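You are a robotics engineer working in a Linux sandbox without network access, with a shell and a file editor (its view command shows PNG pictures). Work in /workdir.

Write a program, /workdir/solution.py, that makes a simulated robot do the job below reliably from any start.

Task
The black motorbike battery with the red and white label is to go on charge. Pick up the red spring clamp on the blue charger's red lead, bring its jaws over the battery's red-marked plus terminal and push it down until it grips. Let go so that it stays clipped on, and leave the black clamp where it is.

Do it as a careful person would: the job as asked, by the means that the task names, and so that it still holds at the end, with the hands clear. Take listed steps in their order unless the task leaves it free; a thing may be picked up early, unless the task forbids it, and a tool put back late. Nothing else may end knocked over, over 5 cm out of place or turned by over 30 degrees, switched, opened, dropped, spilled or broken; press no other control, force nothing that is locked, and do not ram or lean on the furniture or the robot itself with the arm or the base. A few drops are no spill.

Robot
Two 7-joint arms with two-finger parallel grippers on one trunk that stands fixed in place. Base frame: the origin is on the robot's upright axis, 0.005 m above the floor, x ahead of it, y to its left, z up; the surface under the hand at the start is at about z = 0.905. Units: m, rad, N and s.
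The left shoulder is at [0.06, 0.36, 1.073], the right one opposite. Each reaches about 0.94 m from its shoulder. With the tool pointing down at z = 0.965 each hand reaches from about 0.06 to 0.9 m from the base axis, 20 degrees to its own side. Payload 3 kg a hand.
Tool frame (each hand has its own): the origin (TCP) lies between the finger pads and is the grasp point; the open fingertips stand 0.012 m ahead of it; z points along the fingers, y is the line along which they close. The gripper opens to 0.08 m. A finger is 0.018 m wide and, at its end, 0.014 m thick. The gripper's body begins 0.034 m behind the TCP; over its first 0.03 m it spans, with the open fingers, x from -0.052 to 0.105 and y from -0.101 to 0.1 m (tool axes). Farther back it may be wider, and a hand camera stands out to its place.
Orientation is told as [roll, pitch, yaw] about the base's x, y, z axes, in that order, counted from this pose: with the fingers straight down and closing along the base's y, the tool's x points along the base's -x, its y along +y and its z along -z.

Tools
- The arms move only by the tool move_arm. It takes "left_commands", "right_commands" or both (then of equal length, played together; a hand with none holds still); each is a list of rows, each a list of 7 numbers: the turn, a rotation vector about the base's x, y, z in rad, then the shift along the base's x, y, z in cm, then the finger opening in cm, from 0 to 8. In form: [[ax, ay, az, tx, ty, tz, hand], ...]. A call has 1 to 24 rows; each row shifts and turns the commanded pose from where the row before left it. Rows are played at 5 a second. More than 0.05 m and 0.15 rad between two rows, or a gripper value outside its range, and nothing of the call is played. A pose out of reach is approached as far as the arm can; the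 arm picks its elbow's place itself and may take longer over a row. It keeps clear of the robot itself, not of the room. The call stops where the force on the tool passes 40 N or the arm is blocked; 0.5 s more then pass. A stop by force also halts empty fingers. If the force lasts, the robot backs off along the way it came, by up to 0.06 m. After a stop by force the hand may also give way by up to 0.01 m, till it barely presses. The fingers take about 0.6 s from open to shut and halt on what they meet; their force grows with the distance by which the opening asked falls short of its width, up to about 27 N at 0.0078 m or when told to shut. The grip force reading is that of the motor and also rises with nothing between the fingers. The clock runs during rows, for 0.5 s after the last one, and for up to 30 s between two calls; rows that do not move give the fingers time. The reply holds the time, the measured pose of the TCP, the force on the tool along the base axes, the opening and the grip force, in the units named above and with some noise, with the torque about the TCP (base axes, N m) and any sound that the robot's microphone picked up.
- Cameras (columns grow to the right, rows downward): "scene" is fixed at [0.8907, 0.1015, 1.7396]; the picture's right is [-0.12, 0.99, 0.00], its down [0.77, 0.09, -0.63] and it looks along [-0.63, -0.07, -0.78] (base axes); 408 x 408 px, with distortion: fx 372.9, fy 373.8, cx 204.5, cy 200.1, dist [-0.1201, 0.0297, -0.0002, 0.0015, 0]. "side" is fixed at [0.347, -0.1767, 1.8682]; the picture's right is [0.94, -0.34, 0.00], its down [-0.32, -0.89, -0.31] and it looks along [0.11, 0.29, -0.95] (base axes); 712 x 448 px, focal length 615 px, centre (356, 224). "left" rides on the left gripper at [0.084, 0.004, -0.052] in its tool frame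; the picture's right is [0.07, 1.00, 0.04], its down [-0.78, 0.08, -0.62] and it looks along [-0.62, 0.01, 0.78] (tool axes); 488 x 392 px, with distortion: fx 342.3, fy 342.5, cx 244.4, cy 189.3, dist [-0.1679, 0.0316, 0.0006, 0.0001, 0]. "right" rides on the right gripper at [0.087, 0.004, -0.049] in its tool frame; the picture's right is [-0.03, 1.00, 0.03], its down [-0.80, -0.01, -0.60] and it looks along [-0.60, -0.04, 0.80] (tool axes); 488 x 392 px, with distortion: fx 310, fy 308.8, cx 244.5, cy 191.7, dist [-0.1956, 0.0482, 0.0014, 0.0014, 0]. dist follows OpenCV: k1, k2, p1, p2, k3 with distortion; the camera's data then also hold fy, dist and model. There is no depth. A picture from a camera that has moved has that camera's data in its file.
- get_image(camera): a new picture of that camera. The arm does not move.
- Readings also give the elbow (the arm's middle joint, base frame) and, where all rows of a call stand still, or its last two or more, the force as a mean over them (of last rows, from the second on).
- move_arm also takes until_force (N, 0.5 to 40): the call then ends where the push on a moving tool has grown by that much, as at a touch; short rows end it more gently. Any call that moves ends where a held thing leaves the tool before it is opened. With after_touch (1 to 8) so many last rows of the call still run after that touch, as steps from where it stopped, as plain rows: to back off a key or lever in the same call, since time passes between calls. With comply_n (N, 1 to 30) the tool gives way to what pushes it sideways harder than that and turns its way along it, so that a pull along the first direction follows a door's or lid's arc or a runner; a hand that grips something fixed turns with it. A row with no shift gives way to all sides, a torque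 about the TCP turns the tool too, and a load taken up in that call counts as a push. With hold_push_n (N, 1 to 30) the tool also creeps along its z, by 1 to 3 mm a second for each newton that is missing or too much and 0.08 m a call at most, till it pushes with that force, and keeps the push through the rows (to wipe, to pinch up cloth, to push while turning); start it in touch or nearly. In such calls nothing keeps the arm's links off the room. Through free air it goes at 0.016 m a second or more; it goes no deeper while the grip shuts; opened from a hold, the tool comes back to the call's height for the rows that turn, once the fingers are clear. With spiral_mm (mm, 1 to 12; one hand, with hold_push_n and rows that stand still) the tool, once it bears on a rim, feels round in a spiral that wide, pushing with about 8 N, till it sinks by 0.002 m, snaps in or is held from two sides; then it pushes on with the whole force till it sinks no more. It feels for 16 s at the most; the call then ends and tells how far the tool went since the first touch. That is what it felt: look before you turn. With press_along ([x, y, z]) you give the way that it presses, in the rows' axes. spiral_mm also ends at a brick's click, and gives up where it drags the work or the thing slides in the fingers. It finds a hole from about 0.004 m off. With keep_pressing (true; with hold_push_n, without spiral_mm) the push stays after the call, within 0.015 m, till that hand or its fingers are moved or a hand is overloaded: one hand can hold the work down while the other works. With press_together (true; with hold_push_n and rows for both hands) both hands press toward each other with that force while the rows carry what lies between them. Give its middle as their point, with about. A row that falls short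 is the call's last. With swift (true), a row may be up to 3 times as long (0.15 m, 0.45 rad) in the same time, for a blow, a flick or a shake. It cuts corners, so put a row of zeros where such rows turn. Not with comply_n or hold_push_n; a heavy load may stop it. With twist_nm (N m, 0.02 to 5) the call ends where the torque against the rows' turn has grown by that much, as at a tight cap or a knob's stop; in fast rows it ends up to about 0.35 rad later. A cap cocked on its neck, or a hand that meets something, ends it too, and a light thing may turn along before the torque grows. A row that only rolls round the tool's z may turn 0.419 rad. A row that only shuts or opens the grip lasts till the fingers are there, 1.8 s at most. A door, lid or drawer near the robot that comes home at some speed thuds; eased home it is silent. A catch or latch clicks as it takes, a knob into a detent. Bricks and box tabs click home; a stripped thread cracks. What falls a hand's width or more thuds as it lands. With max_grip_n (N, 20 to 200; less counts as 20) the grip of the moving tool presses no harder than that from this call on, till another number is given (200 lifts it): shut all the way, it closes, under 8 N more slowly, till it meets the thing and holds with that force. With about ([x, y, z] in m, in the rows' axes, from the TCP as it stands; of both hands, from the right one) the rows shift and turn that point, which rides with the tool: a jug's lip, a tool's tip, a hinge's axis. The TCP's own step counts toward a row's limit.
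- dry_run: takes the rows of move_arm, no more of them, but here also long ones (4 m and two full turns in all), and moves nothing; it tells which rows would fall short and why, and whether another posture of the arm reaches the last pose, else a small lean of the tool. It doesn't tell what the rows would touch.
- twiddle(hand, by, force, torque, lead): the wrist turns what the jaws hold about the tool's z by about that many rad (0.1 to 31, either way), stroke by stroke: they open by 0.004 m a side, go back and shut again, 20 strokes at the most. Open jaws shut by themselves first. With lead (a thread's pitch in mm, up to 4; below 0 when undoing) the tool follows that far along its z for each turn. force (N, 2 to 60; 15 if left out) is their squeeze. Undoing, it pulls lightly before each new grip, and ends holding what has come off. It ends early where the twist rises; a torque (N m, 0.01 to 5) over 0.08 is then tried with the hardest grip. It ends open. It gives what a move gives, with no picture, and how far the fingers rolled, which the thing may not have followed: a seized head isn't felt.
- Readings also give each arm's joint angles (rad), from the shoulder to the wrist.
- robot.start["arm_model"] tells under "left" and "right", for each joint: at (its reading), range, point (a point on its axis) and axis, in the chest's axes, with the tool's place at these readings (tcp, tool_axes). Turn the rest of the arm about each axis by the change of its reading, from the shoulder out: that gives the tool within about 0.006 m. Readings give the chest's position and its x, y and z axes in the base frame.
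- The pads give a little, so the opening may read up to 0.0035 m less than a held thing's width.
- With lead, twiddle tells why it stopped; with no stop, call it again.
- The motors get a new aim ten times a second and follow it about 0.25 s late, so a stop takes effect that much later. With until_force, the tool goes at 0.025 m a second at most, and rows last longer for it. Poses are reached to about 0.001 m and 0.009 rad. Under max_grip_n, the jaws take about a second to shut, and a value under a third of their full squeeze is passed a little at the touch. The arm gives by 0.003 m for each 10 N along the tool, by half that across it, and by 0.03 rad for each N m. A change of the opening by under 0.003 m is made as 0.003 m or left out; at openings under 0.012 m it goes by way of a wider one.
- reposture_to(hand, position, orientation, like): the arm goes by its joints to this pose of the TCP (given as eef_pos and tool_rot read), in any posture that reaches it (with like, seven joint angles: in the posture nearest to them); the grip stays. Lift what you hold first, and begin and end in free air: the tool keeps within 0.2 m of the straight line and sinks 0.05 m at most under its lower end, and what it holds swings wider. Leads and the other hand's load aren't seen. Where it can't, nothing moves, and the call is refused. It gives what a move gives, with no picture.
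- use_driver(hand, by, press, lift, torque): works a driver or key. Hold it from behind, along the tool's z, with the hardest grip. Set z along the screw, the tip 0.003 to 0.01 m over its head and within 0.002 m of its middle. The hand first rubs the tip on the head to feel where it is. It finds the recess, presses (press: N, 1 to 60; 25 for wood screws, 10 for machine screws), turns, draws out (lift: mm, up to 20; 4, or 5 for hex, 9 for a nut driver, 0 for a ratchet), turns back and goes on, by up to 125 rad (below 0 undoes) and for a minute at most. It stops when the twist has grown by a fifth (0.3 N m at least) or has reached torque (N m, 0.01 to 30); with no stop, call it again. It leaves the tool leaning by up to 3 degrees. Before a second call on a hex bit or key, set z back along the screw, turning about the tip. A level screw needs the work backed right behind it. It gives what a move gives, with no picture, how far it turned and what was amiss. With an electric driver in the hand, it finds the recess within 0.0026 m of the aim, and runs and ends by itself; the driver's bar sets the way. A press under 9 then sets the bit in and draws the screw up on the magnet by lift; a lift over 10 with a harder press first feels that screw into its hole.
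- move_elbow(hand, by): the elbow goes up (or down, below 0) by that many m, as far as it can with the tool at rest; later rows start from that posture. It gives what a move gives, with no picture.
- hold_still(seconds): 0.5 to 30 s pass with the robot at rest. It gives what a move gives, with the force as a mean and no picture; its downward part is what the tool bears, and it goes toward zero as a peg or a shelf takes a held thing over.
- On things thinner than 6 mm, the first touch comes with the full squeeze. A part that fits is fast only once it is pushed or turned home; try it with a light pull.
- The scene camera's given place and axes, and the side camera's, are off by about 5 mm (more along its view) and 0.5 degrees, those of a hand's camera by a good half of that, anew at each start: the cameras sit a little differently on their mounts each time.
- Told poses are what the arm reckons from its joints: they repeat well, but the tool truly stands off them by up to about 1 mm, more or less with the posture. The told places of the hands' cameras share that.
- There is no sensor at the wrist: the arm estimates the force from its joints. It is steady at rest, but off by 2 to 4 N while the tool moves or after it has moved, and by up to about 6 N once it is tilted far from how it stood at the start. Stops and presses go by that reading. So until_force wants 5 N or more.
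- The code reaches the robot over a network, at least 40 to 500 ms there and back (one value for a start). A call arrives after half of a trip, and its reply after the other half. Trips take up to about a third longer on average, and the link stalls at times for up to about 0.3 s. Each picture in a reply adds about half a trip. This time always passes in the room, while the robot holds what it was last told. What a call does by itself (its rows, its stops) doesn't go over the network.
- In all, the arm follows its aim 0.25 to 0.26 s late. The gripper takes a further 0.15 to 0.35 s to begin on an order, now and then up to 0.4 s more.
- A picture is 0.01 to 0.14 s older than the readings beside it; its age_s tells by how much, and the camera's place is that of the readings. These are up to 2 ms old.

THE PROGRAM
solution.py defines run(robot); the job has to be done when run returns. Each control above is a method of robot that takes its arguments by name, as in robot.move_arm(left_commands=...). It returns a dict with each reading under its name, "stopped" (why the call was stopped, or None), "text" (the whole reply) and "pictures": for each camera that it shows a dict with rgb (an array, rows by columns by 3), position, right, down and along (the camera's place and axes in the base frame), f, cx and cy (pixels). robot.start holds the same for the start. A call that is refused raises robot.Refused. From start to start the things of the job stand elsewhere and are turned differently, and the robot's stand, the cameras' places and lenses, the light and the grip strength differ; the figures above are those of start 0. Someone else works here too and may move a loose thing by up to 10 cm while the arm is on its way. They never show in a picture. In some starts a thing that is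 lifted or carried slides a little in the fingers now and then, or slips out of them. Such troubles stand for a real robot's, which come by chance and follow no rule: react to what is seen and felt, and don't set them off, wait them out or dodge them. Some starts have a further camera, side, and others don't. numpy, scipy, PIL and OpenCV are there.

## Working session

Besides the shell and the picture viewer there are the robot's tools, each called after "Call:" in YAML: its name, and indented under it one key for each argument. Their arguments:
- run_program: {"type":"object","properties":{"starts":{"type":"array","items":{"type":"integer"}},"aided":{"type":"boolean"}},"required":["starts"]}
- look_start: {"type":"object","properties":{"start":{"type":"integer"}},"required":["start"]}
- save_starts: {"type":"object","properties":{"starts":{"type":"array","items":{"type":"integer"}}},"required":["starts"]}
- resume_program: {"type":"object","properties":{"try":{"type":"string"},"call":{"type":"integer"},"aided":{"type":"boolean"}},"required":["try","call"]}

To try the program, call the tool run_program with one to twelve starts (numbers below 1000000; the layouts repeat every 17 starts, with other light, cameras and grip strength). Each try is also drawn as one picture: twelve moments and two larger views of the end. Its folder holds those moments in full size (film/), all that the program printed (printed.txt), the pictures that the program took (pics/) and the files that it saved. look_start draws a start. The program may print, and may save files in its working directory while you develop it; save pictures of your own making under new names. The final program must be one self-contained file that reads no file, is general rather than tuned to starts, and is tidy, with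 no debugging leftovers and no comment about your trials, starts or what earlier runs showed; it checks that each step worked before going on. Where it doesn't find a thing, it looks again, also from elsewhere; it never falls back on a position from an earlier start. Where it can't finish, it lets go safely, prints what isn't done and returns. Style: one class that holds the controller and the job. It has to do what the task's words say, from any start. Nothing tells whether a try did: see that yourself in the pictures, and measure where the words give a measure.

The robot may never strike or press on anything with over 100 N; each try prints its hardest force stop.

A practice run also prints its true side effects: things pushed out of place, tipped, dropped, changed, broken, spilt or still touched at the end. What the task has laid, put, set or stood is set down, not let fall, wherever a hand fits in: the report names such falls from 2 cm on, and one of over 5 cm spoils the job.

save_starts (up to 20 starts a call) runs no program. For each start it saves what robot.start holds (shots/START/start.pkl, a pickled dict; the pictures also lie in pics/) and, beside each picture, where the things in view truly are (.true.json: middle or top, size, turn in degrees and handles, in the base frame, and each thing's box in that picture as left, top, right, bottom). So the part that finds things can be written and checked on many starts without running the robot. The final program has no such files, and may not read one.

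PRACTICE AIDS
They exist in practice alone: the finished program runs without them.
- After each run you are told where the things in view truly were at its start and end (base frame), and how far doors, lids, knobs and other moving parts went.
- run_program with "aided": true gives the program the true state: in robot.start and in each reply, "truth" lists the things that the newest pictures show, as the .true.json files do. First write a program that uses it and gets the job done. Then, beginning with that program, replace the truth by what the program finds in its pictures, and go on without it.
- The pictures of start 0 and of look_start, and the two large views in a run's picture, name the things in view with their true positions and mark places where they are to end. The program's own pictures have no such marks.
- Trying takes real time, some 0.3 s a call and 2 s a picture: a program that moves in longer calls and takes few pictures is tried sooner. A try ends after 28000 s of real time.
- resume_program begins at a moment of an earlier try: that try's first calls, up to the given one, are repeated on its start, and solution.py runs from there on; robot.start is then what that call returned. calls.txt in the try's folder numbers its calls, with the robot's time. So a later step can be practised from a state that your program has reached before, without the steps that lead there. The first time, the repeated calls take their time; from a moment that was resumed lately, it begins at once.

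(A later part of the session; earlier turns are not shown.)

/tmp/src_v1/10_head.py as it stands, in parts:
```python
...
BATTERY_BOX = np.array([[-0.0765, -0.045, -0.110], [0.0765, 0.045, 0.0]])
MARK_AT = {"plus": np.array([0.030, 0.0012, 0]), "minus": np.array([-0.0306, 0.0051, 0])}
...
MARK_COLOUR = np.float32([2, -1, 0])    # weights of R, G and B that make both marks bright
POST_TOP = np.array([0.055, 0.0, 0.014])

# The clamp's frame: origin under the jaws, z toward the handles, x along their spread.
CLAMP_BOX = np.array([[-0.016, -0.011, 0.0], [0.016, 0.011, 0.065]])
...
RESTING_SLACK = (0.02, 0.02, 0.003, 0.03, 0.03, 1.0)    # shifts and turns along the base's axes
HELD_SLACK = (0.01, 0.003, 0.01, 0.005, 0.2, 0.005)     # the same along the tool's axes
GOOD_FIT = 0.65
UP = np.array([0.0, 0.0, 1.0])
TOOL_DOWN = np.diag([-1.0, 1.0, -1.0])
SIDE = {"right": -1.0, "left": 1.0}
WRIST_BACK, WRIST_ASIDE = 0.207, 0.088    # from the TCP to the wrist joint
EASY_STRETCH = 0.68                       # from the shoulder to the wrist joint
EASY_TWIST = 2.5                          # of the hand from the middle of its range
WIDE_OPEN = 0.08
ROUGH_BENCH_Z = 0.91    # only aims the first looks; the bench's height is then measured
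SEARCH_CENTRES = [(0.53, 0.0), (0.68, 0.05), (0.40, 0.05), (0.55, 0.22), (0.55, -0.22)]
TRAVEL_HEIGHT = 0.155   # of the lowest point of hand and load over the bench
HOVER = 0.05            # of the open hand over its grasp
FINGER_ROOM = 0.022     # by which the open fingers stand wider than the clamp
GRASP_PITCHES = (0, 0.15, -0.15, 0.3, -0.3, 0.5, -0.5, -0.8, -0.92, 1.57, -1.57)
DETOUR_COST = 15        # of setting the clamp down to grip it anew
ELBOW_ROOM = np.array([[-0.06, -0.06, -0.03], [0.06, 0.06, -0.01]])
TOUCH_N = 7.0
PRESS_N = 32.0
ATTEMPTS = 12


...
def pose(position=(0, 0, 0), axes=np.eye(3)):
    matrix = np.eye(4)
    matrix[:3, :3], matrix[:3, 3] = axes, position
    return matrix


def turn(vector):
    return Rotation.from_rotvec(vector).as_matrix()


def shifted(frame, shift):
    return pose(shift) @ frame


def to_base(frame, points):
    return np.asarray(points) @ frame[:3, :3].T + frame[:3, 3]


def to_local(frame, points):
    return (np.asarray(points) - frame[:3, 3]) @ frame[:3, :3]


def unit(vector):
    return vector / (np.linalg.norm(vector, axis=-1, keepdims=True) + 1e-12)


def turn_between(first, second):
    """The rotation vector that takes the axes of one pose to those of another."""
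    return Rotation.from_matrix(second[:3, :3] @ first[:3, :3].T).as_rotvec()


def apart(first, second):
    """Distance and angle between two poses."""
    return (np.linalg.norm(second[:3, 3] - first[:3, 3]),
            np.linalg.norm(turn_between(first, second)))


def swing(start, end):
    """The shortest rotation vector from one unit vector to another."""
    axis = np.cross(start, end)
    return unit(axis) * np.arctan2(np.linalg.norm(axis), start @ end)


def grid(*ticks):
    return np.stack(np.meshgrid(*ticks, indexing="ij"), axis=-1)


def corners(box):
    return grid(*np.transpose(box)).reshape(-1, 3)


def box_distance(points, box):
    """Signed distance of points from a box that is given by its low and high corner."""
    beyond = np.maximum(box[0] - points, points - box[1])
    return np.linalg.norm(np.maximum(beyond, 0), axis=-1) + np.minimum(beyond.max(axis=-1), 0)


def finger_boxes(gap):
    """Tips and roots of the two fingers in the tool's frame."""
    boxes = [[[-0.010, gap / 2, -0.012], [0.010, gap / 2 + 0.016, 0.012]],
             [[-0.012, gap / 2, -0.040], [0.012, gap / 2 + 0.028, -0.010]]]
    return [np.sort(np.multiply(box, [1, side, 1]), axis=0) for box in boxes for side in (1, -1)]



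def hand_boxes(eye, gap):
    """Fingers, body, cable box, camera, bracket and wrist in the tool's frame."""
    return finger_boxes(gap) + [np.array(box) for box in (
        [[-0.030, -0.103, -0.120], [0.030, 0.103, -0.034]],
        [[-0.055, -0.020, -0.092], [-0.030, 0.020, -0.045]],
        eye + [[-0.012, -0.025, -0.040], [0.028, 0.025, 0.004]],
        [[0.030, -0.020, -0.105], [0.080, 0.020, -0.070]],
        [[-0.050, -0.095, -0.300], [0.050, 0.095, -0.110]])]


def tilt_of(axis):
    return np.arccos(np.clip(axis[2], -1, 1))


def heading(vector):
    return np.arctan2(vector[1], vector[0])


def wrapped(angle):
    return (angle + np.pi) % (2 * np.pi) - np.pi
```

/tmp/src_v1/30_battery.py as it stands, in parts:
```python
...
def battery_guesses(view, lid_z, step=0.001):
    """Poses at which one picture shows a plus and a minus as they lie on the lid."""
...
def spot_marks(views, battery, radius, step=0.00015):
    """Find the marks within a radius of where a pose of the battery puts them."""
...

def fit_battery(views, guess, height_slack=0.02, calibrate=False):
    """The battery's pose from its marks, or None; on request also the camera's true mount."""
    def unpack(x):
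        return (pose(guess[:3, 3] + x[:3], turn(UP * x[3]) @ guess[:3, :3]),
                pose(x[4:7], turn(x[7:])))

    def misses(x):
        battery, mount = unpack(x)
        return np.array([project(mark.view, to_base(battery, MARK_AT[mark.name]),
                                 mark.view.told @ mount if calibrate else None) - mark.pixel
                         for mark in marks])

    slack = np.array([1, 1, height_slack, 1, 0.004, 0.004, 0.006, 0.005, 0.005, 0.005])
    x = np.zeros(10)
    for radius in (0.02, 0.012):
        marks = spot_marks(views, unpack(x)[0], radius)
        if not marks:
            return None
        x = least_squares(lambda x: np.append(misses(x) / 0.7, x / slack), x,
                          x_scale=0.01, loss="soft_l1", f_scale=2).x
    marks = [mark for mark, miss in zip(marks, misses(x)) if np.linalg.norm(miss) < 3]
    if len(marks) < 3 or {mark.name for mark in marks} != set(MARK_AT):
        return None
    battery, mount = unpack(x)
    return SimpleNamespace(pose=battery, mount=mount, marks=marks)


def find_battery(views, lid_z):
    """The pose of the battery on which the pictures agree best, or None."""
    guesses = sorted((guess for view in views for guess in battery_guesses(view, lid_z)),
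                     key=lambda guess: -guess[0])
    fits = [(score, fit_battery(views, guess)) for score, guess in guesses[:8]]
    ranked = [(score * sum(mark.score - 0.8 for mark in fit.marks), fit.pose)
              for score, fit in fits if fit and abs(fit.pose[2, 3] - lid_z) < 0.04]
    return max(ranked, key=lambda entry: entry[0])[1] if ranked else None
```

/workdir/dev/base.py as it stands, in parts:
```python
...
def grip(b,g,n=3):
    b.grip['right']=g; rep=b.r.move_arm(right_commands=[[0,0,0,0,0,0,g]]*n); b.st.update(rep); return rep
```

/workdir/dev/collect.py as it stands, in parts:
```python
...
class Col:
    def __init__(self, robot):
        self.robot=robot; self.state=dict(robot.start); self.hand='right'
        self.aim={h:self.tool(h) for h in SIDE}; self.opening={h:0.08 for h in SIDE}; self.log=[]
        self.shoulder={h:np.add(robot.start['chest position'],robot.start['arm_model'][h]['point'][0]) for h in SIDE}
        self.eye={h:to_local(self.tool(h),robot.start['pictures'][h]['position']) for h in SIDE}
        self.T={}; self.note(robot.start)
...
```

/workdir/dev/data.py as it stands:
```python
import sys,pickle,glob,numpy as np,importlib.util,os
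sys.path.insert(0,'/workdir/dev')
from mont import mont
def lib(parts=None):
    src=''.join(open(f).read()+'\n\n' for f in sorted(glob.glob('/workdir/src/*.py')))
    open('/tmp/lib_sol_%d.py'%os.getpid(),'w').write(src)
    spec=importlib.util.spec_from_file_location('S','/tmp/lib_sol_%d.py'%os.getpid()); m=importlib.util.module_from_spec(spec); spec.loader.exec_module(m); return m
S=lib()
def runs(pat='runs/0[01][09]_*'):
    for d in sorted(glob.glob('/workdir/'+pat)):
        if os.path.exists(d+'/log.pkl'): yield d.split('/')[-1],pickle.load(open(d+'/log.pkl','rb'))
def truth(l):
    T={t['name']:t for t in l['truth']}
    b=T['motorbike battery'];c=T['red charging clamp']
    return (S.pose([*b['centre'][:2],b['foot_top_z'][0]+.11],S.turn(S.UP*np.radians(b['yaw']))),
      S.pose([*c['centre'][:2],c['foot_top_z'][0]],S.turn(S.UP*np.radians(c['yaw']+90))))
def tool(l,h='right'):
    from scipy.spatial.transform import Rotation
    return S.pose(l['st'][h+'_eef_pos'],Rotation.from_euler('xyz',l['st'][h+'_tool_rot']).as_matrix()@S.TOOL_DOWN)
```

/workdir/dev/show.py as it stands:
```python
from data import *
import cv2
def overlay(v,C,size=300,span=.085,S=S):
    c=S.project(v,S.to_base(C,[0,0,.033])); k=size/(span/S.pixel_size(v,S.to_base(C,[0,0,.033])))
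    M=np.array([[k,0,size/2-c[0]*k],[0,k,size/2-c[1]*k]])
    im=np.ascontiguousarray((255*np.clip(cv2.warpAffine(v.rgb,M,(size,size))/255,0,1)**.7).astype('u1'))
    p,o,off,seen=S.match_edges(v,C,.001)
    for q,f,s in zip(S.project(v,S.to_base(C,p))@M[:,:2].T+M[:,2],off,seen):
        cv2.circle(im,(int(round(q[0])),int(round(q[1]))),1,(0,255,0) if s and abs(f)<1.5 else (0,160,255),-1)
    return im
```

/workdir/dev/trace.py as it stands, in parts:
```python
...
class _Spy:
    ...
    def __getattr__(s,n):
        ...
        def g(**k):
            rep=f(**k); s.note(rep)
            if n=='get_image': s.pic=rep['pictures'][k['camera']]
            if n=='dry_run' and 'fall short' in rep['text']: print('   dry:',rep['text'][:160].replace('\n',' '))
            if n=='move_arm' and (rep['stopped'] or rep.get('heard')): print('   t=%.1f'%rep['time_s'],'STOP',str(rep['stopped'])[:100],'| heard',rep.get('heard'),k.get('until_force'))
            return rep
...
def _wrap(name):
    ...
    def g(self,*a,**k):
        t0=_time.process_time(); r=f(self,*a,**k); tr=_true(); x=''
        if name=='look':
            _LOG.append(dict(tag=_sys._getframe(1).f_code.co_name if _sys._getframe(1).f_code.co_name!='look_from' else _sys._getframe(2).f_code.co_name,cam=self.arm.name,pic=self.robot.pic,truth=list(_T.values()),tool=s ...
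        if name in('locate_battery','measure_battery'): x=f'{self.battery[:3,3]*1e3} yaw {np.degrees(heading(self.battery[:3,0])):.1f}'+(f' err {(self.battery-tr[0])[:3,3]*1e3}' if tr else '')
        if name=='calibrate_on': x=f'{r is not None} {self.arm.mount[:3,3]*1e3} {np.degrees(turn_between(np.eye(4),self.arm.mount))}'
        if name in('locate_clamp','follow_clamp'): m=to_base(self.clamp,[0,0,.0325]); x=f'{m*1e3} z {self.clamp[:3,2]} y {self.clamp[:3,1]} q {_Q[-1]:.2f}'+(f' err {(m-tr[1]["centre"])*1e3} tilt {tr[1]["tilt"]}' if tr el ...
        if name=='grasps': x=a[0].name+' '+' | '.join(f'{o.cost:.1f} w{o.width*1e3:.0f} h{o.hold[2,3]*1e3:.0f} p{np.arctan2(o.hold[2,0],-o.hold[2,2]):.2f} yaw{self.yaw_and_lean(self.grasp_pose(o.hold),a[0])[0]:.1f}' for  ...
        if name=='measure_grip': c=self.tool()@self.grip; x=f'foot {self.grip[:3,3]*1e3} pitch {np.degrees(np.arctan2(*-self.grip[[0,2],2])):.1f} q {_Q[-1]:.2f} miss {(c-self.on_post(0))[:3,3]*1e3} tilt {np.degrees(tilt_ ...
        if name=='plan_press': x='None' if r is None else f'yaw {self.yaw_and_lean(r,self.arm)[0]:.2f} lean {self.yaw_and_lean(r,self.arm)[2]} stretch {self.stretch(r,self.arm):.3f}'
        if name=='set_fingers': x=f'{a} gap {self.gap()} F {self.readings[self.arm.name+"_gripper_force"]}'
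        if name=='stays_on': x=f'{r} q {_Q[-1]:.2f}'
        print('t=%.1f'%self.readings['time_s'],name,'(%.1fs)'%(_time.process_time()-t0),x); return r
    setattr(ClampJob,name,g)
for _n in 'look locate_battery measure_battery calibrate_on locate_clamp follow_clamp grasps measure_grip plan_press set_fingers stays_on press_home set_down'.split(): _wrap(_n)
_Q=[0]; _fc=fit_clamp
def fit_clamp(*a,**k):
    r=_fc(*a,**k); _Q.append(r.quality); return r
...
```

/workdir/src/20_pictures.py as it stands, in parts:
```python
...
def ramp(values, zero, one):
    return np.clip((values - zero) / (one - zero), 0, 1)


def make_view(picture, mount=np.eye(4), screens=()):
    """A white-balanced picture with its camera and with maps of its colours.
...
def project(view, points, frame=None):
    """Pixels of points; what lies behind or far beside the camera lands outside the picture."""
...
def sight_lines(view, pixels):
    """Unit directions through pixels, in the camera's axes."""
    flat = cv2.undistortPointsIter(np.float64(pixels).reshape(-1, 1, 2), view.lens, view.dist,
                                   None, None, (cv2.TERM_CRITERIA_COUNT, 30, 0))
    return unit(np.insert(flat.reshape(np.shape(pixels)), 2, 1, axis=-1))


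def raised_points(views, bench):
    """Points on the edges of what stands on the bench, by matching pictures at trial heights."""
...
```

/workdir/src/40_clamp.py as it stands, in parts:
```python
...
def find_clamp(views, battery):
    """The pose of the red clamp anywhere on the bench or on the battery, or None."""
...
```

Call:
resume_program:
  try: "012_start1"
  call: 53
  aided: true

```text
start 1: the program ran to its end; ended at 103 s after 4 calls; force stops 0; side effects: none; picture: runs/015_start1/film.png
truly, at the start (base frame, m): motorbike battery middle [0.616, 0.024, 0.978], turned -44.0 degrees; black charging clamp middle [0.669, 0.131, 0.948], turned -97.0 degrees; tail light bulb middle [0.656, 0.25, 0.939], turned -122.0 degrees; fuse middle [0.615, 0.139, 0.918], turned -113.0 degrees; spark test button middle [0.723, 0.306, 0.952], slid to -0.0 (shut 0.0, open 0.005); used spark plug middle [0.646, 0.361, 0.964], turned -97.0 degrees; battery pack middle [0.616, -0.23, 0.945], turned -101.0 degrees; battery pack middle [0.553, -0.349, 0.945], turned -48.0 degrees; red charging clamp middle [0.637, -0.137, 0.948], turned -97.0 degrees; new spark plug middle [0.651, 0.401, 0.964], turned -97.0 degrees; black charging lead middle [0.815, 0.082, 0.92]; spark plug stand middle [0.649, 0.381, 0.935], turned -97.0 degrees; sooty spark plug middle [0.656, 0.44, 0.964], turned -97.0 degrees; plug blast button middle [0.739, 0.435, 0.956], slid to -0.0 (shut 0.0, open 0.005); charger voltage dial middle [0.852, -0.057, 0.976], turned to 0.0 degrees (shut 0.0, open 60.0); battery charger switch middle [0.843, -0.131, 1.009], turned to -0.0 degrees (shut 0.0, open 50.0)
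truly, at the end (base frame, m): motorbike battery middle [0.616, 0.024, 0.978], turned -44.0 degrees; red charging clamp middle [0.656, -0.014, 1.073], turned -98.0 degrees; red charging lead middle [0.791, -0.082, 0.962]; battery charger switch middle [0.843, -0.131, 1.009], turned to -0.0 degrees (shut 0.0, open 50.0); black charging clamp middle [0.669, 0.131, 0.948], turned -97.0 degrees; charger voltage dial middle [0.852, -0.057, 0.976], turned to 0.0 degrees (shut 0.0, open 60.0); battery charger middle [0.919, -0.055, 1.013], turned -97.0 degrees; black charging lead middle [0.815, 0.082, 0.92]; fuse middle [0.615, 0.139, 0.918], turned -113.0 degrees; tail light bulb middle [0.656, 0.25, 0.939], turned -122.0 degrees; battery pack middle [0.616, -0.23, 0.945], turned -101.0 degrees; tester switch middle [0.816, -0.284, 0.986], turned to -0.0 degrees (shut 0.0, open 50.0); socket middle [0.521, 0.738, 0.931], turned -97.0 degrees; spark test button middle [0.723, 0.306, 0.952], slid to -0.0 (shut 0.0, open 0.005); sooty spark plug middle [0.656, 0.44, 0.964], turned -97.0 degrees; new spark plug middle [0.651, 0.401, 0.964], turned -97.0 degrees
truly, parts that move: spark test button slides from 0 (shut) to 5 (open) mm: -0 at the start, -0 to -0 on the way, -0 at the end; plug blast button slides from 0 (shut) to 5 (open) mm: -0 at the start, -0 to -0 on the way, -0 at the end; charger voltage dial turns from 0 (shut) to 60 (open) degrees: 0 at the start, 0 to 0 on the way, 0 at the end; battery charger switch turns from 0 (shut) to 50 (open) degrees: -0 at the start, -0 to -0 on the way, -0 at the end; socket drawer slides from 0 (shut) to 416 (open) mm: 0 at the start, 0 to 0 on the way, 0 at the end; tester switch turns from 0 (shut) to 50 (open) degrees: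 -0 at the start, -0 to -0 on the way, -0 at the end
[0.6561, -0.013, 1.0888] stopped in row 11 (right hand): the force on the tool changed by as much as was asked; the commanded pose now lies on the row's line, as far along as the tool got | right joints allow a turn about the tool's z of: [2.967, -3.142] 
[0.6569, -0.0141, 1.089] None | right joints allow a turn about the tool's z of: [2.967, -3.142] 
[0.6569, -0.0144, 1.2089] None | right joints allow a turn about the tool's z of: [2.967, -2.967] 
[0.6867, 0.0067, 1.2301] None | right hand out of reach, approached as far as the arm can: row 2 (row 2: the arm is stretched; short by 0.04 m and 0.0 rad) right joints allow a turn about the tool's z of: [2.967, -2.793]
```

```bash
cd /workdir && cp -r src src_v1 && python3 - <<'P'
import re
def sub(p,old,new):
    s=open(p).read(); assert s.count(old)==1,(p,old,s.count(old)); open(p,'w').write(s.replace(old,new))
def between(p,a,b,new):
    s=open(p).read(); i=s.index(a); j=s.index(b,i) if b else len(s); open(p,'w').write(s[:i]+new+s[j:])
H='src/10_head.py'
sub(H,"HELD_SLACK = (0.01, 0.003, 0.01, 0.005, 0.2, 0.005)     #","HELD_SLACK = (0.01, 0.003, 0.01, 0.03, 0.2, 0.007)      #")
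sub(H,"ELBOW_ROOM = np.array([[-0.06, -0.06, -0.03], [0.06, 0.06, -0.01]])\nTOUCH_N = 7.0\nPRESS_N = 32.0\nATTEMPTS = 12\n",
"RETREAT = 0.07          # by which the open hand rises to clear the clamp\nTOUCH_N = 7.0\nPRESS_N = (20.0, 32.0)\nGRIPS, TRIES_A_GRIP = 3, 4\n")
sub(H,"def to_base(",'def at_height(frame, height):\n    return shifted(frame, UP * (height - frame[2, 3]))\n\n\ndef to_base(')
sub(H,"\n\n\n\ndef hand_boxes","\n\n\ndef hand_boxes")
B='src/30_battery.py'
between(B,"def fit_battery",None,'''def fit_battery(views, guess, radii, slack, calibrate=False):
    """Fit the battery's place and yaw to its marks, and on request the camera's true mount.

    The marks are sought within each of the radii in turn; those that agree are given back.
    """
    def unpack(x):
        return (pose(guess[:3, 3] + x[:3], turn(UP * x[3]) @ guess[:3, :3]),
                pose(x[4:7], turn(x[7:])))

    def misses(x):
        battery, mount = unpack(x)
        return np.array([project(mark.view, to_base(battery, MARK_AT[mark.name]),
                                 mark.view.told @ mount if calibrate else None) - mark.pixel
                         for mark in marks])

    x = np.zeros(10)
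    for radius in radii:
        marks = spot_marks(views, unpack(x)[0], radius)
        x = least_squares(lambda x: np.append(misses(x) / 0.7, x / (*slack, *MOUNT_SLACK)), x,
                          x_scale=0.01, loss="soft_l1", f_scale=2).x
    battery, mount = unpack(x)
    agreeing = [mark for mark, miss in zip(marks, misses(x)) if np.linalg.norm(miss) < 3]
    return SimpleNamespace(pose=battery, mount=mount, marks=agreeing)


def refine_battery(views, guess, calibrate=False):
    return fit_battery(views, guess, (0.02, 0.012), (1, 1, 0.02, 1), calibrate)


def confirm_battery(views, battery):
    """A closer measure of the battery's pose if it has stayed put, else None."""
    fit = fit_battery(views, battery, [0.005], (0.005, 0.005, 0.002, 0.01))
    return fit.pose if len(fit.marks) >= 2 else None


def find_battery(views, lid_z):
    """The pose of the battery on which the pictures agree best, or None."""
    guesses = sorted((guess for view in views for guess in battery_guesses(view, lid_z)),
                     key=lambda guess: -guess[0])
    ranked = []
    for score, guess in guesses[:8]:
        fit = refine_battery(views, guess)
        both_seen = {mark.name for mark in fit.marks} == set(MARK_AT)
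        if both_seen and len(fit.marks) >= 3 and abs(fit.pose[2, 3] - lid_z) < 0.04:
            ranked.append((score * sum(mark.score - 0.8 for mark in fit.marks), fit.pose))
    return max(ranked, key=lambda entry: entry[0])[1] if ranked else None
''')
sub(H,"POST_TOP = np.array([0.055, 0.0, 0.014])\n","POST_TOP = np.array([0.055, 0.0, 0.014])\nMOUNT_SLACK = (0.004, 0.004, 0.006, 0.005, 0.005, 0.005)    # of a hand camera's told pose\n")
P
cat > src/50_job.py <<'P'
# ---------------------------------------------------------------- the job

class ClampJob:
    """Drives one arm at a time. A step that fails raises RuntimeError and is tried afresh."""

    def __init__(self, robot):
        self.robot = robot
        self.readings = dict(robot.start)
        self.arms = {}
        for name, side in SIDE.items():
            tool = self.tool(name)
            view = make_view(robot.start["pictures"][name])
            shoulder = robot.start["arm_model"][name]["point"][0]
            self.arms[name] = SimpleNamespace(
                name=name, side=side, shoulder=np.add(robot.start["chest position"], shoulder),
                aim=tool, opening=WIDE_OPEN, first_view=view,
                camera=np.linalg.inv(tool) @ view.told, mount=np.eye(4), calibrated=False)
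        self.arm = self.arms["right"]
        self.bench = ROUGH_BENCH_Z
        self.battery = None
        self.clamp = None           # where it last rested
        self.home = None            # where it was first found
        self.grip = None            # its pose in the tool's frame while it is held
        self.clipped = False
        self.views = []             # of the latest survey
        self.clutter = np.zeros((0, 3))
        self.tried = []             # poses of the tool that have had their chance

    # ------------------------------------------------------------ moving

    def tool(self, name=None):
        name = name or self.arm.name
        axes = Rotation.from_euler("xyz", self.readings[f"{name}_tool_rot"]).as_matrix()
        return pose(self.readings[f"{name}_eef_pos"], axes @ TOOL_DOWN)

    def gap(self):
        return self.readings[f"{self.arm.name}_finger_gap"]

    def other_arm(self):
        return next(arm for arm in self.arms.values() if arm is not self.arm)

    def yaw_and_lean(self, tool, arm):
        """The tool's yaw within the wrist's range, its twist from mid-range, and its lean."""
        lean = swing(-UP, tool[:3, 2])
        middle = heading(tool[:3, 3] - arm.shoulder) - arm.side * np.pi / 4
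        twist = wrapped(heading(turn(-lean) @ -tool[:3, 0]) - middle)
        return middle + twist, twist, lean

    def path(self, start, goal, count):
        """Poses from start to goal that turn the hand the way round that its wrist allows."""
        ends = []
        for end in (start, goal):
            yaw, _, lean = self.yaw_and_lean(end, self.arm)
            ends.append([*end[:3, 3], *lean, yaw])
        return [pose(at[:3], turn(at[3:6]) @ turn(UP * at[6]) @ TOOL_DOWN)
                for at in np.linspace(*ends, count + 1)]

    def commands(self, poses):
        rows = [[*turn_between(a, b).tolist(), *((b - a)[:3, 3] * 100).tolist(),
                 float(self.arm.opening * 100)] for a, b in zip(poses, poses[1:])]
        return {f"{self.arm.name}_commands": rows}

    def move(self, goal, step=None, **options):
        """Move straight to a pose, `step` metres a row. Tells why the move stopped, if it did."""
        step = step or (0.04 if self.grip is None else 0.02)
        coarse = self.path(self.arm.aim, goal, 8)
        distance, angle = np.max([apart(a, b) for a, b in zip(coarse, coarse[1:])], axis=0) * 8
        count = max(1, int(np.ceil(max(distance / step, angle / min(0.13, 6 * step)))))
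        poses = self.path(self.arm.aim, goal, count)
        for first in range(0, count, 24):
            reply = self.robot.move_arm(**self.commands(poses[first:first + 25]), **options)
            self.readings.update(reply)
            heard, stopped = str(reply.get("heard")), reply["stopped"]
            self.clipped = "pop" not in heard and (self.clipped or "snap" in heard)
            cut_short = stopped or "out of reach" in reply["text"]
            if cut_short:
                break
        strayed = not options and apart(goal, self.tool())[0] > 0.005
        self.arm.aim = self.tool() if cut_short or strayed else goal
        if self.grip is not None and (self.gap() < 0.012 or "left the tool" in str(stopped)):
            self.set_fingers(2 * FINGER_ROOM)
            raise RuntimeError("the clamp slipped out of the fingers")
        return stopped

    def go(self, goal, step=None, shortfall=0.01):
        """Move through free air."""
        if max(apart(goal, self.arm.aim)) > 0.0001:
            stopped = self.move(goal, step)
            if stopped or apart(goal, self.tool())[0] > shortfall:
                raise RuntimeError(f"the hand did not get through: {stopped or 'out of reach'}")

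    def descend(self, goal, step, force=TOUCH_N):
        """Line up over a pose and go down to it. Tells whether a touch ended that early."""
        self.go(at_height(goal, self.arm.aim[2, 3]), 0.01)
        touched = bool(self.move(goal, step, until_force=force))
        if touched:
            self.arm.aim = at_height(goal, self.tool()[2, 3])
        return touched

    def set_fingers(self, opening):
        self.grip, self.arm.opening = None, min(opening, WIDE_OPEN)
        self.move(self.arm.aim)

    def boxes(self, arm, gap):
        return hand_boxes((arm.camera @ arm.mount)[:3, 3], gap)

    def lowest(self, tool):
        points = np.vstack([corners(box) for box in self.boxes(self.arm, WIDE_OPEN)])
        if self.grip is not None:
            points = np.vstack([points, to_base(self.grip, corners(CLAMP_BOX))])
        return to_base(tool, points)[:, 2].min()

    def route(self, goal):
        """Poses over the tool and over a goal between which hand and load clear the battery."""
        hang = max(tool[2, 3] - self.lowest(tool) for tool in self.path(self.arm.aim, goal, 6))
        level = self.bench + TRAVEL_HEIGHT + hang
        return [at_height(end, max(level, end[2, 3])) for end in (self.arm.aim, goal)]

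    def travel(self, goal):
        """Rise, then go as near as the arm reaches to a pose, or to above it if it lies low."""
        risen, arrived = self.route(goal)
        self.go(risen)
        self.go(arrived, shortfall=np.inf)

    def in_reach(self, stops):
        poses = [self.arm.aim]
        for stop in stops:
            poses += self.path(poses[-1], stop, 3)[1:]
        try:
            return "fall short" not in self.robot.dry_run(**self.commands(poses))["text"]
        except self.robot.Refused:
            return False

    def change_arms(self):
        """Park this arm out of the way and go on with the other."""
        self.travel(pose([0.40, 0.58 * self.arm.side, self.bench + 0.37], TOOL_DOWN))
        self.arm = self.other_arm()

    # ------------------------------------------------------------ looking

    def look(self):
        picture = self.robot.get_image(camera=self.arm.name)["pictures"][self.arm.name]
        screens = [("finger", self.tool(), box) for box in finger_boxes(self.gap())]
        if self.grip is not None:
            screens.append(("clamp", self.tool() @ self.grip, CLAMP_BOX))
        if self.battery is not None:
            screens.append(("battery", self.battery, BATTERY_BOX))
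        return make_view(picture, self.arm.mount, screens)

    def viewpoint(self, target, axes, distance, row=0.4):
        """A pose that shows a point on a row of the picture, leaning as far as the reach needs."""
        view = self.arm.first_view
        line = sight_lines(view, np.multiply(view.warm.shape[::-1], [0.5, row]))
        offset = axes @ to_base(self.arm.camera @ self.arm.mount, line * distance)
        outward = unit(np.cross(target - self.arm.shoulder, UP))
        for lean in turn(np.outer(np.arange(0, 0.8, 0.04), outward)):
            tool = pose(target - lean @ offset, lean @ axes)
            tool[2, 3] += max(0, self.bench + TRAVEL_HEIGHT - self.lowest(tool))
            if self.stretch(tool, self.arm) < EASY_STRETCH:
                break
        return tool

    def look_from(self, tools):
        views = []
        for tool in tools:
            self.travel(tool)
            views.append(self.look())
        return views

    def survey(self, centre):
        """Four pictures of the bench round a place, from high up."""
        spread = [(0.07, -0.06), (-0.04, -0.08), (-0.07, 0.06), (0.04, 0.08)]
        self.views = self.look_from(self.viewpoint(np.append(at, self.bench), TOOL_DOWN, 0.48)
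                                    for at in np.add(centre, spread))

    def search_centres(self, last_seen):
        return ([] if last_seen is None else [last_seen[:2, 3]]) + SEARCH_CENTRES

    def locate_battery(self):
        for centre in self.search_centres(self.battery):
            self.survey(centre)
            battery = None if self.battery is None else confirm_battery(self.views, self.battery)
            if battery is None:
                battery = find_battery(self.views, self.bench - BATTERY_BOX[0, 2])
            if battery is not None and not self.arm.calibrated:
                battery = self.calibrate_on(battery)
            if battery is not None:
                self.battery, self.bench = battery, battery[2, 3] + BATTERY_BOX[0, 2]
                for view in self.views:
                    view.frame = view.told @ self.arm.mount
                    view.screens = [screen for screen in view.screens if screen[0] != "battery"]
                    view.screens.append(("battery", battery, BATTERY_BOX))
                return
        raise RuntimeError("the battery was not found")

    def calibrate_on(self, battery):
        """See the lid's marks from several sides: that tells how the camera truly sits."""
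        side = self.arm.side
        turns = [[0, 0, 0.6 * side], [0.3, 0, 0], [-0.3, 0, 0], [0, 0, -1.7 * side]]
        views = self.look_from(self.viewpoint(battery[:3, 3], turn(vector) @ TOOL_DOWN, 0.22)
                               for vector in turns)
        fit = refine_battery(views, battery, calibrate=True)
        if len(fit.marks) < 6 or len({id(mark.view) for mark in fit.marks}) < len(views):
            return None
        self.arm.mount, self.arm.calibrated = fit.mount, True
        return fit.pose

    def locate_clamp(self):
        """Find the clamp in a survey made right over it, and what stands round it."""
        clamp = find_clamp(self.views, self.battery)
        centres = iter(self.search_centres(self.clamp))
        for _ in range(len(SEARCH_CENTRES)):
            centre = next(centres) if clamp is None else clamp[:2, 3]
            self.survey(centre)
            clamp = find_clamp(self.views, self.battery)
            if clamp is not None and np.linalg.norm(clamp[:2, 3] - centre) < 0.06:
                points = raised_points(self.views, self.bench)
                other = ((box_distance(to_local(clamp, points), CLAMP_BOX) > 0.02)
                         & (box_distance(to_local(self.battery, points), BATTERY_BOX) > 0.02))
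                self.clamp, self.clutter = clamp, points[other]
                self.home = clamp[:3, 3] if self.home is None else self.home
                return
        raise RuntimeError("the red clamp was not found")

    def follow_clamp(self, views, allowance):
        """Refine the clamp's pose from nearer; it has to be about where it was."""
        views.append(self.look())
        latest = fit_clamp(views[-1:], self.clamp)
        if not latest.hidden:
            if latest.quality < 0.55 or apart(latest.pose, self.clamp)[0] > allowance:
                raise RuntimeError("the clamp is no longer where it was seen")
            self.clamp = fit_clamp(views, self.clamp).pose

    def measure_grip(self, view):
        """See how the clamp sits in the fingers now."""
        def fit_from(pitch, drop):
            guess = tool @ pose([0, 0, drop], turn([0, pitch, 0])) @ self.grip
            return fit_clamp([view], guess, HELD_SLACK, tool[:3, :3])

        tool = self.tool()
        best = fit_from(0, 0)
        if best.quality < 0.8:
            slides = product((0, 0.2, -0.2, 0.45, -0.45), (0, 0.012, -0.012))
            slid = max((fit_from(*slide) for slide in slides), key=lambda fit: fit.quality)
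            if slid.quality > best.quality + 0.08:
                best = slid
        if best.quality > 0.4:
            self.grip = np.linalg.inv(tool) @ best.pose
        elif not best.hidden:
            raise RuntimeError("the clamp is not seen in the fingers")

    def measure_battery(self, axes):
        """See the marks with the hand turned as it will press, so that camera errors cancel."""
        def look_twice(distance, spread):
            targets = self.battery[:3, 3] + np.outer([-spread, spread], axes[:, 1])
            return self.look_from(self.viewpoint(at, axes, distance, 0.27) for at in targets)

        for spread in (0.035, 0.05, 0.02):
            views = look_twice(0.16, spread)
            self.measure_grip(views[-1])
            battery = confirm_battery(views, self.battery)
            if battery is not None:
                self.battery = battery
                return
            battery = find_battery(views + look_twice(0.27, 2 * spread), self.battery[2, 3])
            if battery is not None:
                self.battery = at_height(battery, self.battery[2, 3])
        raise RuntimeError("the battery's marks are not in sight")

    # ------------------------------------------------------------ planning

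    def stretch(self, tool, arm):
        wrist = to_base(tool, [0, 0, -WRIST_BACK])
        inward = arm.shoulder + 0.15 * UP - wrist
        wrist += WRIST_ASIDE * unit(inward - tool[:3, 2] * (inward @ tool[:3, 2]))
        return np.linalg.norm(wrist - arm.shoulder)

    def strain(self, tool, arm):
        """A cost for a pose near the end of the arm's reach or of the wrist's range."""
        return ((max(0, self.stretch(tool, arm) - EASY_STRETCH + 0.01) / 0.01) ** 2
                + (max(0, abs(self.yaw_and_lean(tool, arm)[1]) - EASY_TWIST) / 0.1) ** 2)

    def staleness(self, tool):
        """A cost for a pose like one that has been tried."""
        return sum(3 * np.less(apart(tool, other), (0.03, 0.3)).all() for other in self.tried)

    def obstacles(self):
        """Points of the battery and of the clutter, with what stands under them."""
        lid = grid(*(np.linspace(low, high, 16) for low, high in BATTERY_BOX.T[:2]), [0.0])
        posts = grid([-0.062, -0.048, 0.048, 0.062], [-0.007, 0.007], [POST_TOP[2]])
        battery = to_base(self.battery, np.vstack([lid.reshape(-1, 3), posts.reshape(-1, 3)]))
        tops = np.vstack([battery, np.unique(np.round(self.clutter / 0.005), axis=0) * 0.005])
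        points = np.vstack([tops - UP * depth for depth in (0, 0.025, 0.05, 0.08)])
        return points[points[:, 2] > self.bench + 0.01]

    def crowding(self, tool, boxes, obstacles):
        """A cost for boxes of the hand coming near other things or into the bench."""
        if min(to_base(tool, corners(box))[:, 2].min() for box in boxes) < self.bench + 0.001:
            return np.inf
        local = to_local(tool, obstacles)
        local = local[np.linalg.norm(local[:, :2], axis=1) < 0.15]
        room = min(box_distance(local, box).min(initial=1) for box in boxes)
        return 8 * ramp(room, 0.02, 0) ** 2 + 30 * ramp(room, 0.002, -0.008)

    def on_post(self, yaw=0.0):
        return pose(to_base(self.battery, POST_TOP), turn(UP * yaw))

    def presses(self, arm, grip, tool):
        """(cost, pose) of the tool with the clamp upright on the post, the easiest first."""
        yaw = self.yaw_and_lean(tool, arm)[0]
        first = yaw - self.yaw_and_lean(self.on_post() @ np.linalg.inv(grip), arm)[0]
        options = []
        for change in np.arange(-1, 1, 1 / 8) * np.pi:
            press = self.on_post(first + change) @ np.linalg.inv(grip)
            cost = self.strain(shifted(press, UP * 0.05), arm)
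            options.append((cost + 0.3 * abs(self.yaw_and_lean(press, arm)[0] - yaw), press))
        return sorted(options, key=lambda option: option[0])

    def grasp_pose(self, hold):
        """The tool at a hold on the resting clamp, with the fingertips off the bench."""
        tool = self.clamp @ hold
        ground = to_base(self.clamp, corners(CLAMP_BOX))[:, 2].min()
        tips = to_base(tool, corners(finger_boxes(0)[0]))[:, 2].min()
        return shifted(tool, UP * max(0, max(ground, self.bench) + 0.002 - tips))

    def grasps(self, arm):
        """Ways to take the clamp from above, the best first."""
        obstacles = self.obstacles()
        options = []
        for quarter, pitch, height in product(range(4), GRASP_PITCHES, (0.045, 0.054)):
            axes = turn(UP * quarter * np.pi / 2) @ turn([0, pitch, 0]) @ TOOL_DOWN
            hold = pose(UP * height, axes)
            tool = self.grasp_pose(hold)
            if tilt_of(-tool[:3, 2]) > 0.9:
                continue
            width = 2 * CLAMP_BOX[1, 1 - quarter % 2]
            cost = (self.crowding(tool, self.boxes(arm, width + FINGER_ROOM), obstacles)
                    + self.strain(shifted(tool, UP * TRAVEL_HEIGHT), arm) + self.staleness(tool)
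                    + 2 * abs(pitch) + 0.5 * (quarter % 2 == 0) + 80 * (height - 0.045)
                    + 0.2 * abs(self.yaw_and_lean(tool, arm)[1]))
            onward = self.presses(arm, np.linalg.inv(hold), tool)[0][0]
            cost += min(onward, DETOUR_COST) if abs(pitch) < 1 else DETOUR_COST
            options.append(SimpleNamespace(cost=cost, hold=hold, width=width))
        return sorted(options, key=lambda option: option.cost)

    def choose_grasp(self):
        """The best grasp in reach, after a change of arms if the other is much better placed."""
        best, others_best = (min((grasp.cost for grasp in self.grasps(arm)), default=np.inf)
                             for arm in (self.arm, self.other_arm()))
        if others_best < best - 6:
            self.change_arms()
            self.locate_battery()
            self.locate_clamp()
        for grasp in self.grasps(self.arm)[:12]:
            tool = self.grasp_pose(grasp.hold)
            if np.isfinite(grasp.cost) and self.in_reach([shifted(tool, UP * TRAVEL_HEIGHT), tool]):
                return grasp
        raise RuntimeError("no grasp of the clamp is in reach")

    def best_in_reach(self, options):
        """Of (cost, pose) for the loaded tool, the best pose with room for the hand, or None."""
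        boxes, obstacles = self.boxes(self.arm, self.gap() + FINGER_ROOM), self.obstacles()
        options = [(cost + self.crowding(tool, boxes, obstacles) + self.staleness(tool), tool)
                   for cost, tool in options]
        for cost, tool in sorted(options, key=lambda option: option[0])[:12]:
            if cost < 30 and self.in_reach([*self.route(tool), tool, shifted(tool, UP * 0.05)]):
                return tool
        return None

    def plan_press(self):
        """The tool's pose for pressing with the present grip, or None."""
        if tilt_of(-self.grip[:3, 2]) > 1.1:
            return None
        return self.best_in_reach(self.presses(self.arm, self.grip, self.arm.aim))

    def plan_rest(self):
        """The tool's pose for putting the clamp on free bench, lying if it cannot be stood up."""
        obstacles = self.obstacles()
        pitch = np.arctan2(*-self.grip[[0, 2], 2])
        shifts = grid([0, -0.07, -0.14], [-0.07, 0, 0.07], [0]).reshape(-1, 3)
        options = []
        for shift, tip, change in product(shifts, (0, 1, -1), np.arange(-1, 1, 0.25) * np.pi):
            spot = self.home + shift
            outward = unit(spot - self.arm.shoulder)
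            tool = pose(spot, turn(UP * (heading(outward) + change))
                        @ turn([0, tip * np.pi / 2 - pitch, 0]) @ TOOL_DOWN)
            clamp = tool @ self.grip
            tool[2, 3] += self.bench + 0.002 - to_base(clamp, corners(CLAMP_BOX))[:, 2].min()
            room = np.linalg.norm((obstacles - spot)[:, :2], axis=1).min()
            if tilt_of(-tool[:3, 2]) < 1:
                options.append((self.strain(shifted(tool, UP * TRAVEL_HEIGHT), self.arm)
                                + 10 * ramp(room, 0.13, 0.03) + 0.2 * abs(change)
                                + abs(tip) * (4 + 3 * clamp[:3, 2] @ outward), tool))
        tool = self.best_in_reach(options)
        return self.clamp @ np.linalg.inv(self.grip) if tool is None else tool

    # ------------------------------------------------------------ steps

    def pick_up(self):
        grasp = self.choose_grasp()
        self.clipped = False
        self.arm.opening = grasp.width + FINGER_ROOM
        self.travel(shifted(self.grasp_pose(grasp.hold), UP * 2 * HOVER))
        views = []
        for height in (HOVER, 0):
            self.follow_clamp(views, 0.012)
            tool = self.grasp_pose(grasp.hold)
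            self.descend(shifted(tool, UP * height), 0.02)
            if self.tool()[2, 3] > tool[2, 3] + height + 0.005:
                self.tried.append(tool)
                raise RuntimeError("the hand was held up on its way down to the clamp")
        self.follow_clamp(views, 0.006)
        self.set_fingers(0)
        if abs(self.gap() - grasp.width) > 0.005:
            self.set_fingers(grasp.width + FINGER_ROOM)
            self.tried.append(tool)
            raise RuntimeError("the fingers did not close on the clamp")
        self.grip = pose(to_local(self.tool(), self.clamp[:3, 3]), grasp.hold[:3, :3].T)
        self.travel(self.arm.aim)
        self.measure_grip(self.look())

    def seat_on_post(self, yaw):
        """Lower the jaws onto the middle of the plus post until they touch it."""
        seat, lag = self.on_post(yaw), np.zeros(3)
        self.travel(seat @ np.linalg.inv(self.grip))
        for allowance in (0.001, 0.001, 0.0013, 0.0016):
            aimed = shifted(seat, lag)
            goal, foot = aimed @ np.linalg.inv(self.grip), self.grip[:3, 3]
            touched = (self.descend(shifted(goal, UP * 0.005), 0.01)
                       or self.descend(shifted(goal, UP * -0.010), 0.0015))
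            if self.clipped:
                return
            self.measure_grip(self.look())
            clamp = self.tool() @ self.grip
            miss = (clamp - seat)[:3, 3]
            upright = tilt_of(clamp[:3, 2]) < 40 * allowance
            if touched and upright and np.hypot(*miss[:2]) < allowance and abs(miss[2]) < 0.005:
                return
            lag = np.clip(aimed[:3, 3] - to_base(self.tool(), foot), -0.003, 0.003) * [1, 1, 0]
            self.go(shifted(self.arm.aim, UP * (0.01 + max(0, -miss[2]))), 0.01)
        raise RuntimeError("the jaws did not come to rest on the plus post")

    def press_home(self):
        """Push until the clamp grips: it is heard to snap, or it holds against a light pull."""
        for force in PRESS_N:
            if not self.clipped:
                self.descend(shifted(self.arm.aim, UP * -0.045), 0.0019, force)
                self.go(at_height(self.arm.aim, self.tool()[2, 3]))
        if not self.clipped:
            seated, height = self.arm.aim, self.tool()[2, 3]
            self.move(shifted(seated, UP * 0.004))
            self.clipped = self.tool()[2, 3] - height < 0.0007
            self.move(seated)
        if not self.clipped:
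            raise RuntimeError("the clamp did not grip the post")

    def clip_on(self):
        press = self.plan_press()
        if press is None:
            self.set_down()
            raise RuntimeError("the clamp had to be set down for a better grip")
        self.tried.append(press)
        self.measure_battery(press[:3, :3])
        self.seat_on_post(heading((press @ self.grip)[:3, 0]))
        self.press_home()

    def let_go(self):
        self.clamp = self.tool() @ self.grip
        self.set_fingers(self.gap() + FINGER_ROOM)
        self.go(shifted(self.arm.aim, UP * RETREAT), 0.02, shortfall=0.025)

    def set_down(self):
        """Put the clamp on the bench, if it is held."""
        if self.grip is not None:
            if not self.clipped:
                tool = self.plan_rest()
                self.travel(tool)
                self.descend(shifted(tool, UP * -0.015), 0.02)
            self.let_go()

    def stays_on(self):
        return (self.clipped and tilt_of(self.clamp[:3, 2]) < 0.1
                and apart(self.clamp, self.on_post())[0] < 0.005)

    def check_from_afar(self):
        """Draw the hand back and look whether the clamp stands on the plus post."""
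        inward = unit((self.arm.shoulder - self.arm.aim[:3, 3]) * [1, 1, 0])
        views = [self.look()] + self.look_from([shifted(self.arm.aim, 0.06 * (UP + inward))])
        fit = fit_clamp(views, self.on_post(heading(self.clamp[:3, 0])))
        self.clamp = fit.pose
        if fit.quality < 0.5 or not self.stays_on():
            raise RuntimeError("the clamp is not seen to stay on the post")

    def attempt(self):
        """Do what is left of the job."""
        if self.grip is None:
            self.locate_battery()
            self.locate_clamp()
            if self.stays_on():
                return
            self.pick_up()
        if not self.clipped:
            self.clip_on()
        self.let_go()
        self.check_from_afar()

    def succeeds(self, step, tries):
        for _ in range(tries):
            try:
                step()
                return True
            except (RuntimeError, self.robot.Refused) as trouble:
                print(f"Setback: {trouble}")
        return False

    def run(self):
        self.succeeds(self.change_arms, 2)
        for _ in range(GRIPS):
            if self.succeeds(self.attempt, TRIES_A_GRIP):
                print("The red clamp is clipped to the plus terminal.")
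                return
            self.succeeds(self.set_down, 3)
        print("Not done: the red clamp is not clipped to the plus terminal.")


def run(robot):
    ClampJob(robot).run()
P
sed -i 's/self.arm = self.arms\["right"\]/self.arm = self.arms["left"]/' src/50_job.py
python3 - <<'P'
p='/workdir/dev/trace.py'; s=open(p).read()
s=s.replace("if name=='stays_on': x=f'{r} q {_Q[-1]:.2f}'","if name=='check_from_afar': x=f'q {_Q[-1]:.2f}'\n        if name=='plan_rest': x=f'{r[:3,3]*1e3} clamp z {(r@self.grip)[:3,2]} yaw {self.yaw_and_lean(r,self.arm)[0]:.2f}'\n        if name=='descend': x=f'{r} F {self.readings[self.arm.name+\"_wrist_force\"]} off {(self.tool()-a[0])[:3,3]*1e3}'")
s=s.replace("stays_on press_home set_down","check_from_afar press_home plan_rest change_arms descend")
open(p,'w').write(s)
P
dev/build.sh dev/trace.py; cat dev/evalhand.py
```

```text
1114 lines
from show import *
np.set_printoptions(precision=2,suppress=True,linewidth=200)
E=[];F=[];QS=[]
for n,L in runs('runs/010*'):
    D={l['tag']:l for l in L}; C=truth(D['pre'])[1]
    mv=lambda t:S.make_view(D[t]['pic'],screens=[('finger',tool(D[t]),b) for b in S.finger_boxes(D[t]['st']['right_finger_gap']+.008)])
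    V=[mv(t) for t in('above','hover','pre')[:2 if n=='010_start3' else 3]]
    C=S.fit_clamp(V,C,[.02,.02,.02,.003,.003,1]).pose; H=np.linalg.inv(tool(D['pre']))@C; e=[]
    for t in('lifted','bat0','bat1','over','touch'):
        T=tool(D[t]); v=mv(t)
        f=S.fit_clamp([v],T@H,S.HELD_SLACK,T[:3,:3]); Hn=np.linalg.inv(T)@f.pose
        e.append([*(v.frame[:3,:3].T@(f.pose-T@H)[:3,3]*1e3),np.degrees(S.turn_between(H,Hn))[1],f.quality])
    E.append(e)
    B=truth(D['pressed'])[0]; T=tool(D['pressed']); Bf=S.fit_battery([mv('bat0'),mv('bat1')],B).pose
    f=S.fit_clamp([mv('pressed')],T@H,S.HELD_SLACK,T[:3,:3]); A=S.turn(S.UP*np.arctan2(T[1,0],T[0,0]))
    F.append([*(A.T@(f.pose[:3,3]-S.to_base(Bf,S.POST_TOP))*1e3),np.degrees(A.T@S.swing(S.UP,f.pose[:3,2]))[1]])
    V=[mv('survey%d'%i) for i in range(4)]; QS.append(S.fit_clamp(V,truth(D['pre'])[1],[.02,.02,.02,.03,.03,1]).quality)
E=np.array(E); print('within',E.std(1).mean(0),'bias',E.mean((0,1)),'between',E.mean(1).std(0),'max',abs(E).max((0,1)),'minq',E[...,-1].min().round(2))
print('pressed',np.mean(F,0),np.std(F,0),np.abs(F).max(0),'survey q',np.mean(QS).round(2),np.min(QS).round(2))
for n,L in runs(sys.argv[1] if len(sys.argv)>1 else 'runs/011*'):
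    e=[]
    for l in L:
        if l['grip'] is None: continue
        v=S.make_view(l['pic'],l['mount'],l['screens']); T=l['tool']; f=S.fit_clamp([v],T@l['grip'],S.HELD_SLACK,T[:3,:3]); g=np.linalg.inv(T)@f.pose
        e.append('%.1f %.1f %.1f p%.1f q%.2f'%(*(g[:3,3]*1e3),np.degrees(np.arctan2(*-g[[0,2],2])),f.quality))
    print(n,' | '.join(e))
```

```bash
cd /workdir && cat > dev/evalslack.py <<'P'
from show import *
np.set_printoptions(precision=2,suppress=True,linewidth=200)
R=[(n,[l for l in L if l['grip'] is not None][:4]) for n,L in runs('runs/01[12]*')]
for slack in [(0.01,0.003,0.01,0.005,0.2,0.005),(0.01,0.003,0.01,0.03,0.2,0.007),(0.01,0.003,0.01,0.03,0.2,0.002),(0.003,0.003,0.003,0.03,0.2,0.002)]:
    E=[];Q=[]
    for n,L in R:
        e=[];g=L[0]['grip']
        for l in L:
            v=S.make_view(l['pic'],l['mount'],l['screens']); T=l['tool']; f=S.fit_clamp([v],T@g,slack,T[:3,:3]); g=np.linalg.inv(T)@f.pose
            e.append([*(g-L[0]['grip'])[:3,3]*1e3,*np.degrees(S.turn_between(L[0]['grip'],g)),f.quality])
        if n=='012_start1': print(np.array(e))
        elif len(e)==4 and n!='011_start0': E.append(e)
    E=np.array(E); print(slack,'within',E.std(1).mean(0),'rms',np.sqrt((E**2).mean((0,1))),'max',abs(E).max((0,1)))
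P
python3 dev/evalslack.py
```

```text
[[ 1.88  1.43  2.21 -1.42 -0.19  0.34  0.49]
 [-0.1   2.46  3.19 -3.12  0.1   0.64  0.64]
 [ 0.95  3.66  2.56 -4.51  1.09  0.89  0.84]
 [ 1.64  2.68  2.81 -3.76  2.44  0.8   0.93]]
(0.01, 0.003, 0.01, 0.005, 0.2, 0.005) within [0.75 0.23 0.6  0.13 0.94 0.04 0.03] rms [3.42 0.62 3.15 0.27 4.84 0.09 0.89] max [14.44  1.75 18.16  0.8  21.04  0.33  0.99]
[[ 2.28  4.02  2.11 -5.59  1.97  0.15  0.89]
 [ 0.61  4.03  2.55 -5.66  1.3   0.04  0.81]
 [ 1.    4.31  2.56 -5.54  1.48  0.05  0.85]
 [ 1.66  2.56  2.79 -3.56  2.51  0.16  0.93]]
(0.01, 0.003, 0.01, 0.03, 0.2, 0.007) within [0.99 0.32 0.59 0.27 1.18 0.04 0.03] rms [4.11 0.77 3.71 0.58 5.22 0.1  0.89] max [18.77  2.52 18.86  2.49 23.03  0.28  1.  ]
[[ 2.27  4.03  2.11 -5.61  1.95  0.01  0.89]
 [ 0.6   4.04  2.57 -5.68  1.27 -0.03  0.81]
 [ 0.98  4.32  2.59 -5.56  1.49 -0.02  0.85]
 [ 1.7   2.56  2.73 -3.57  2.47  0.06  0.92]]
(0.01, 0.003, 0.01, 0.03, 0.2, 0.002) within [0.85 0.31 0.57 0.26 1.   0.01 0.03] rms [4.17 0.76 3.6  0.58 5.3  0.04 0.89] max [18.71  2.46 17.96  2.41 22.99  0.21  0.99]
[[ 2.32  4.03  2.07 -5.61  2.01  0.01  0.89]
 [ 0.59  4.04  2.59 -5.68  1.27 -0.03  0.81]
 [ 0.99  4.32  2.58 -5.56  1.48 -0.02  0.85]
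 [ 1.69  2.57  2.76 -3.58  2.52  0.06  0.94]]
(0.003, 0.003, 0.003, 0.03, 0.2, 0.002) within [0.62 0.31 0.53 0.27 0.77 0.01 0.03] rms [3.81 0.76 2.65 0.62 5.68 0.04 0.89] max [15.63  2.3  14.83  2.51 24.2   0.27  0.99]
```

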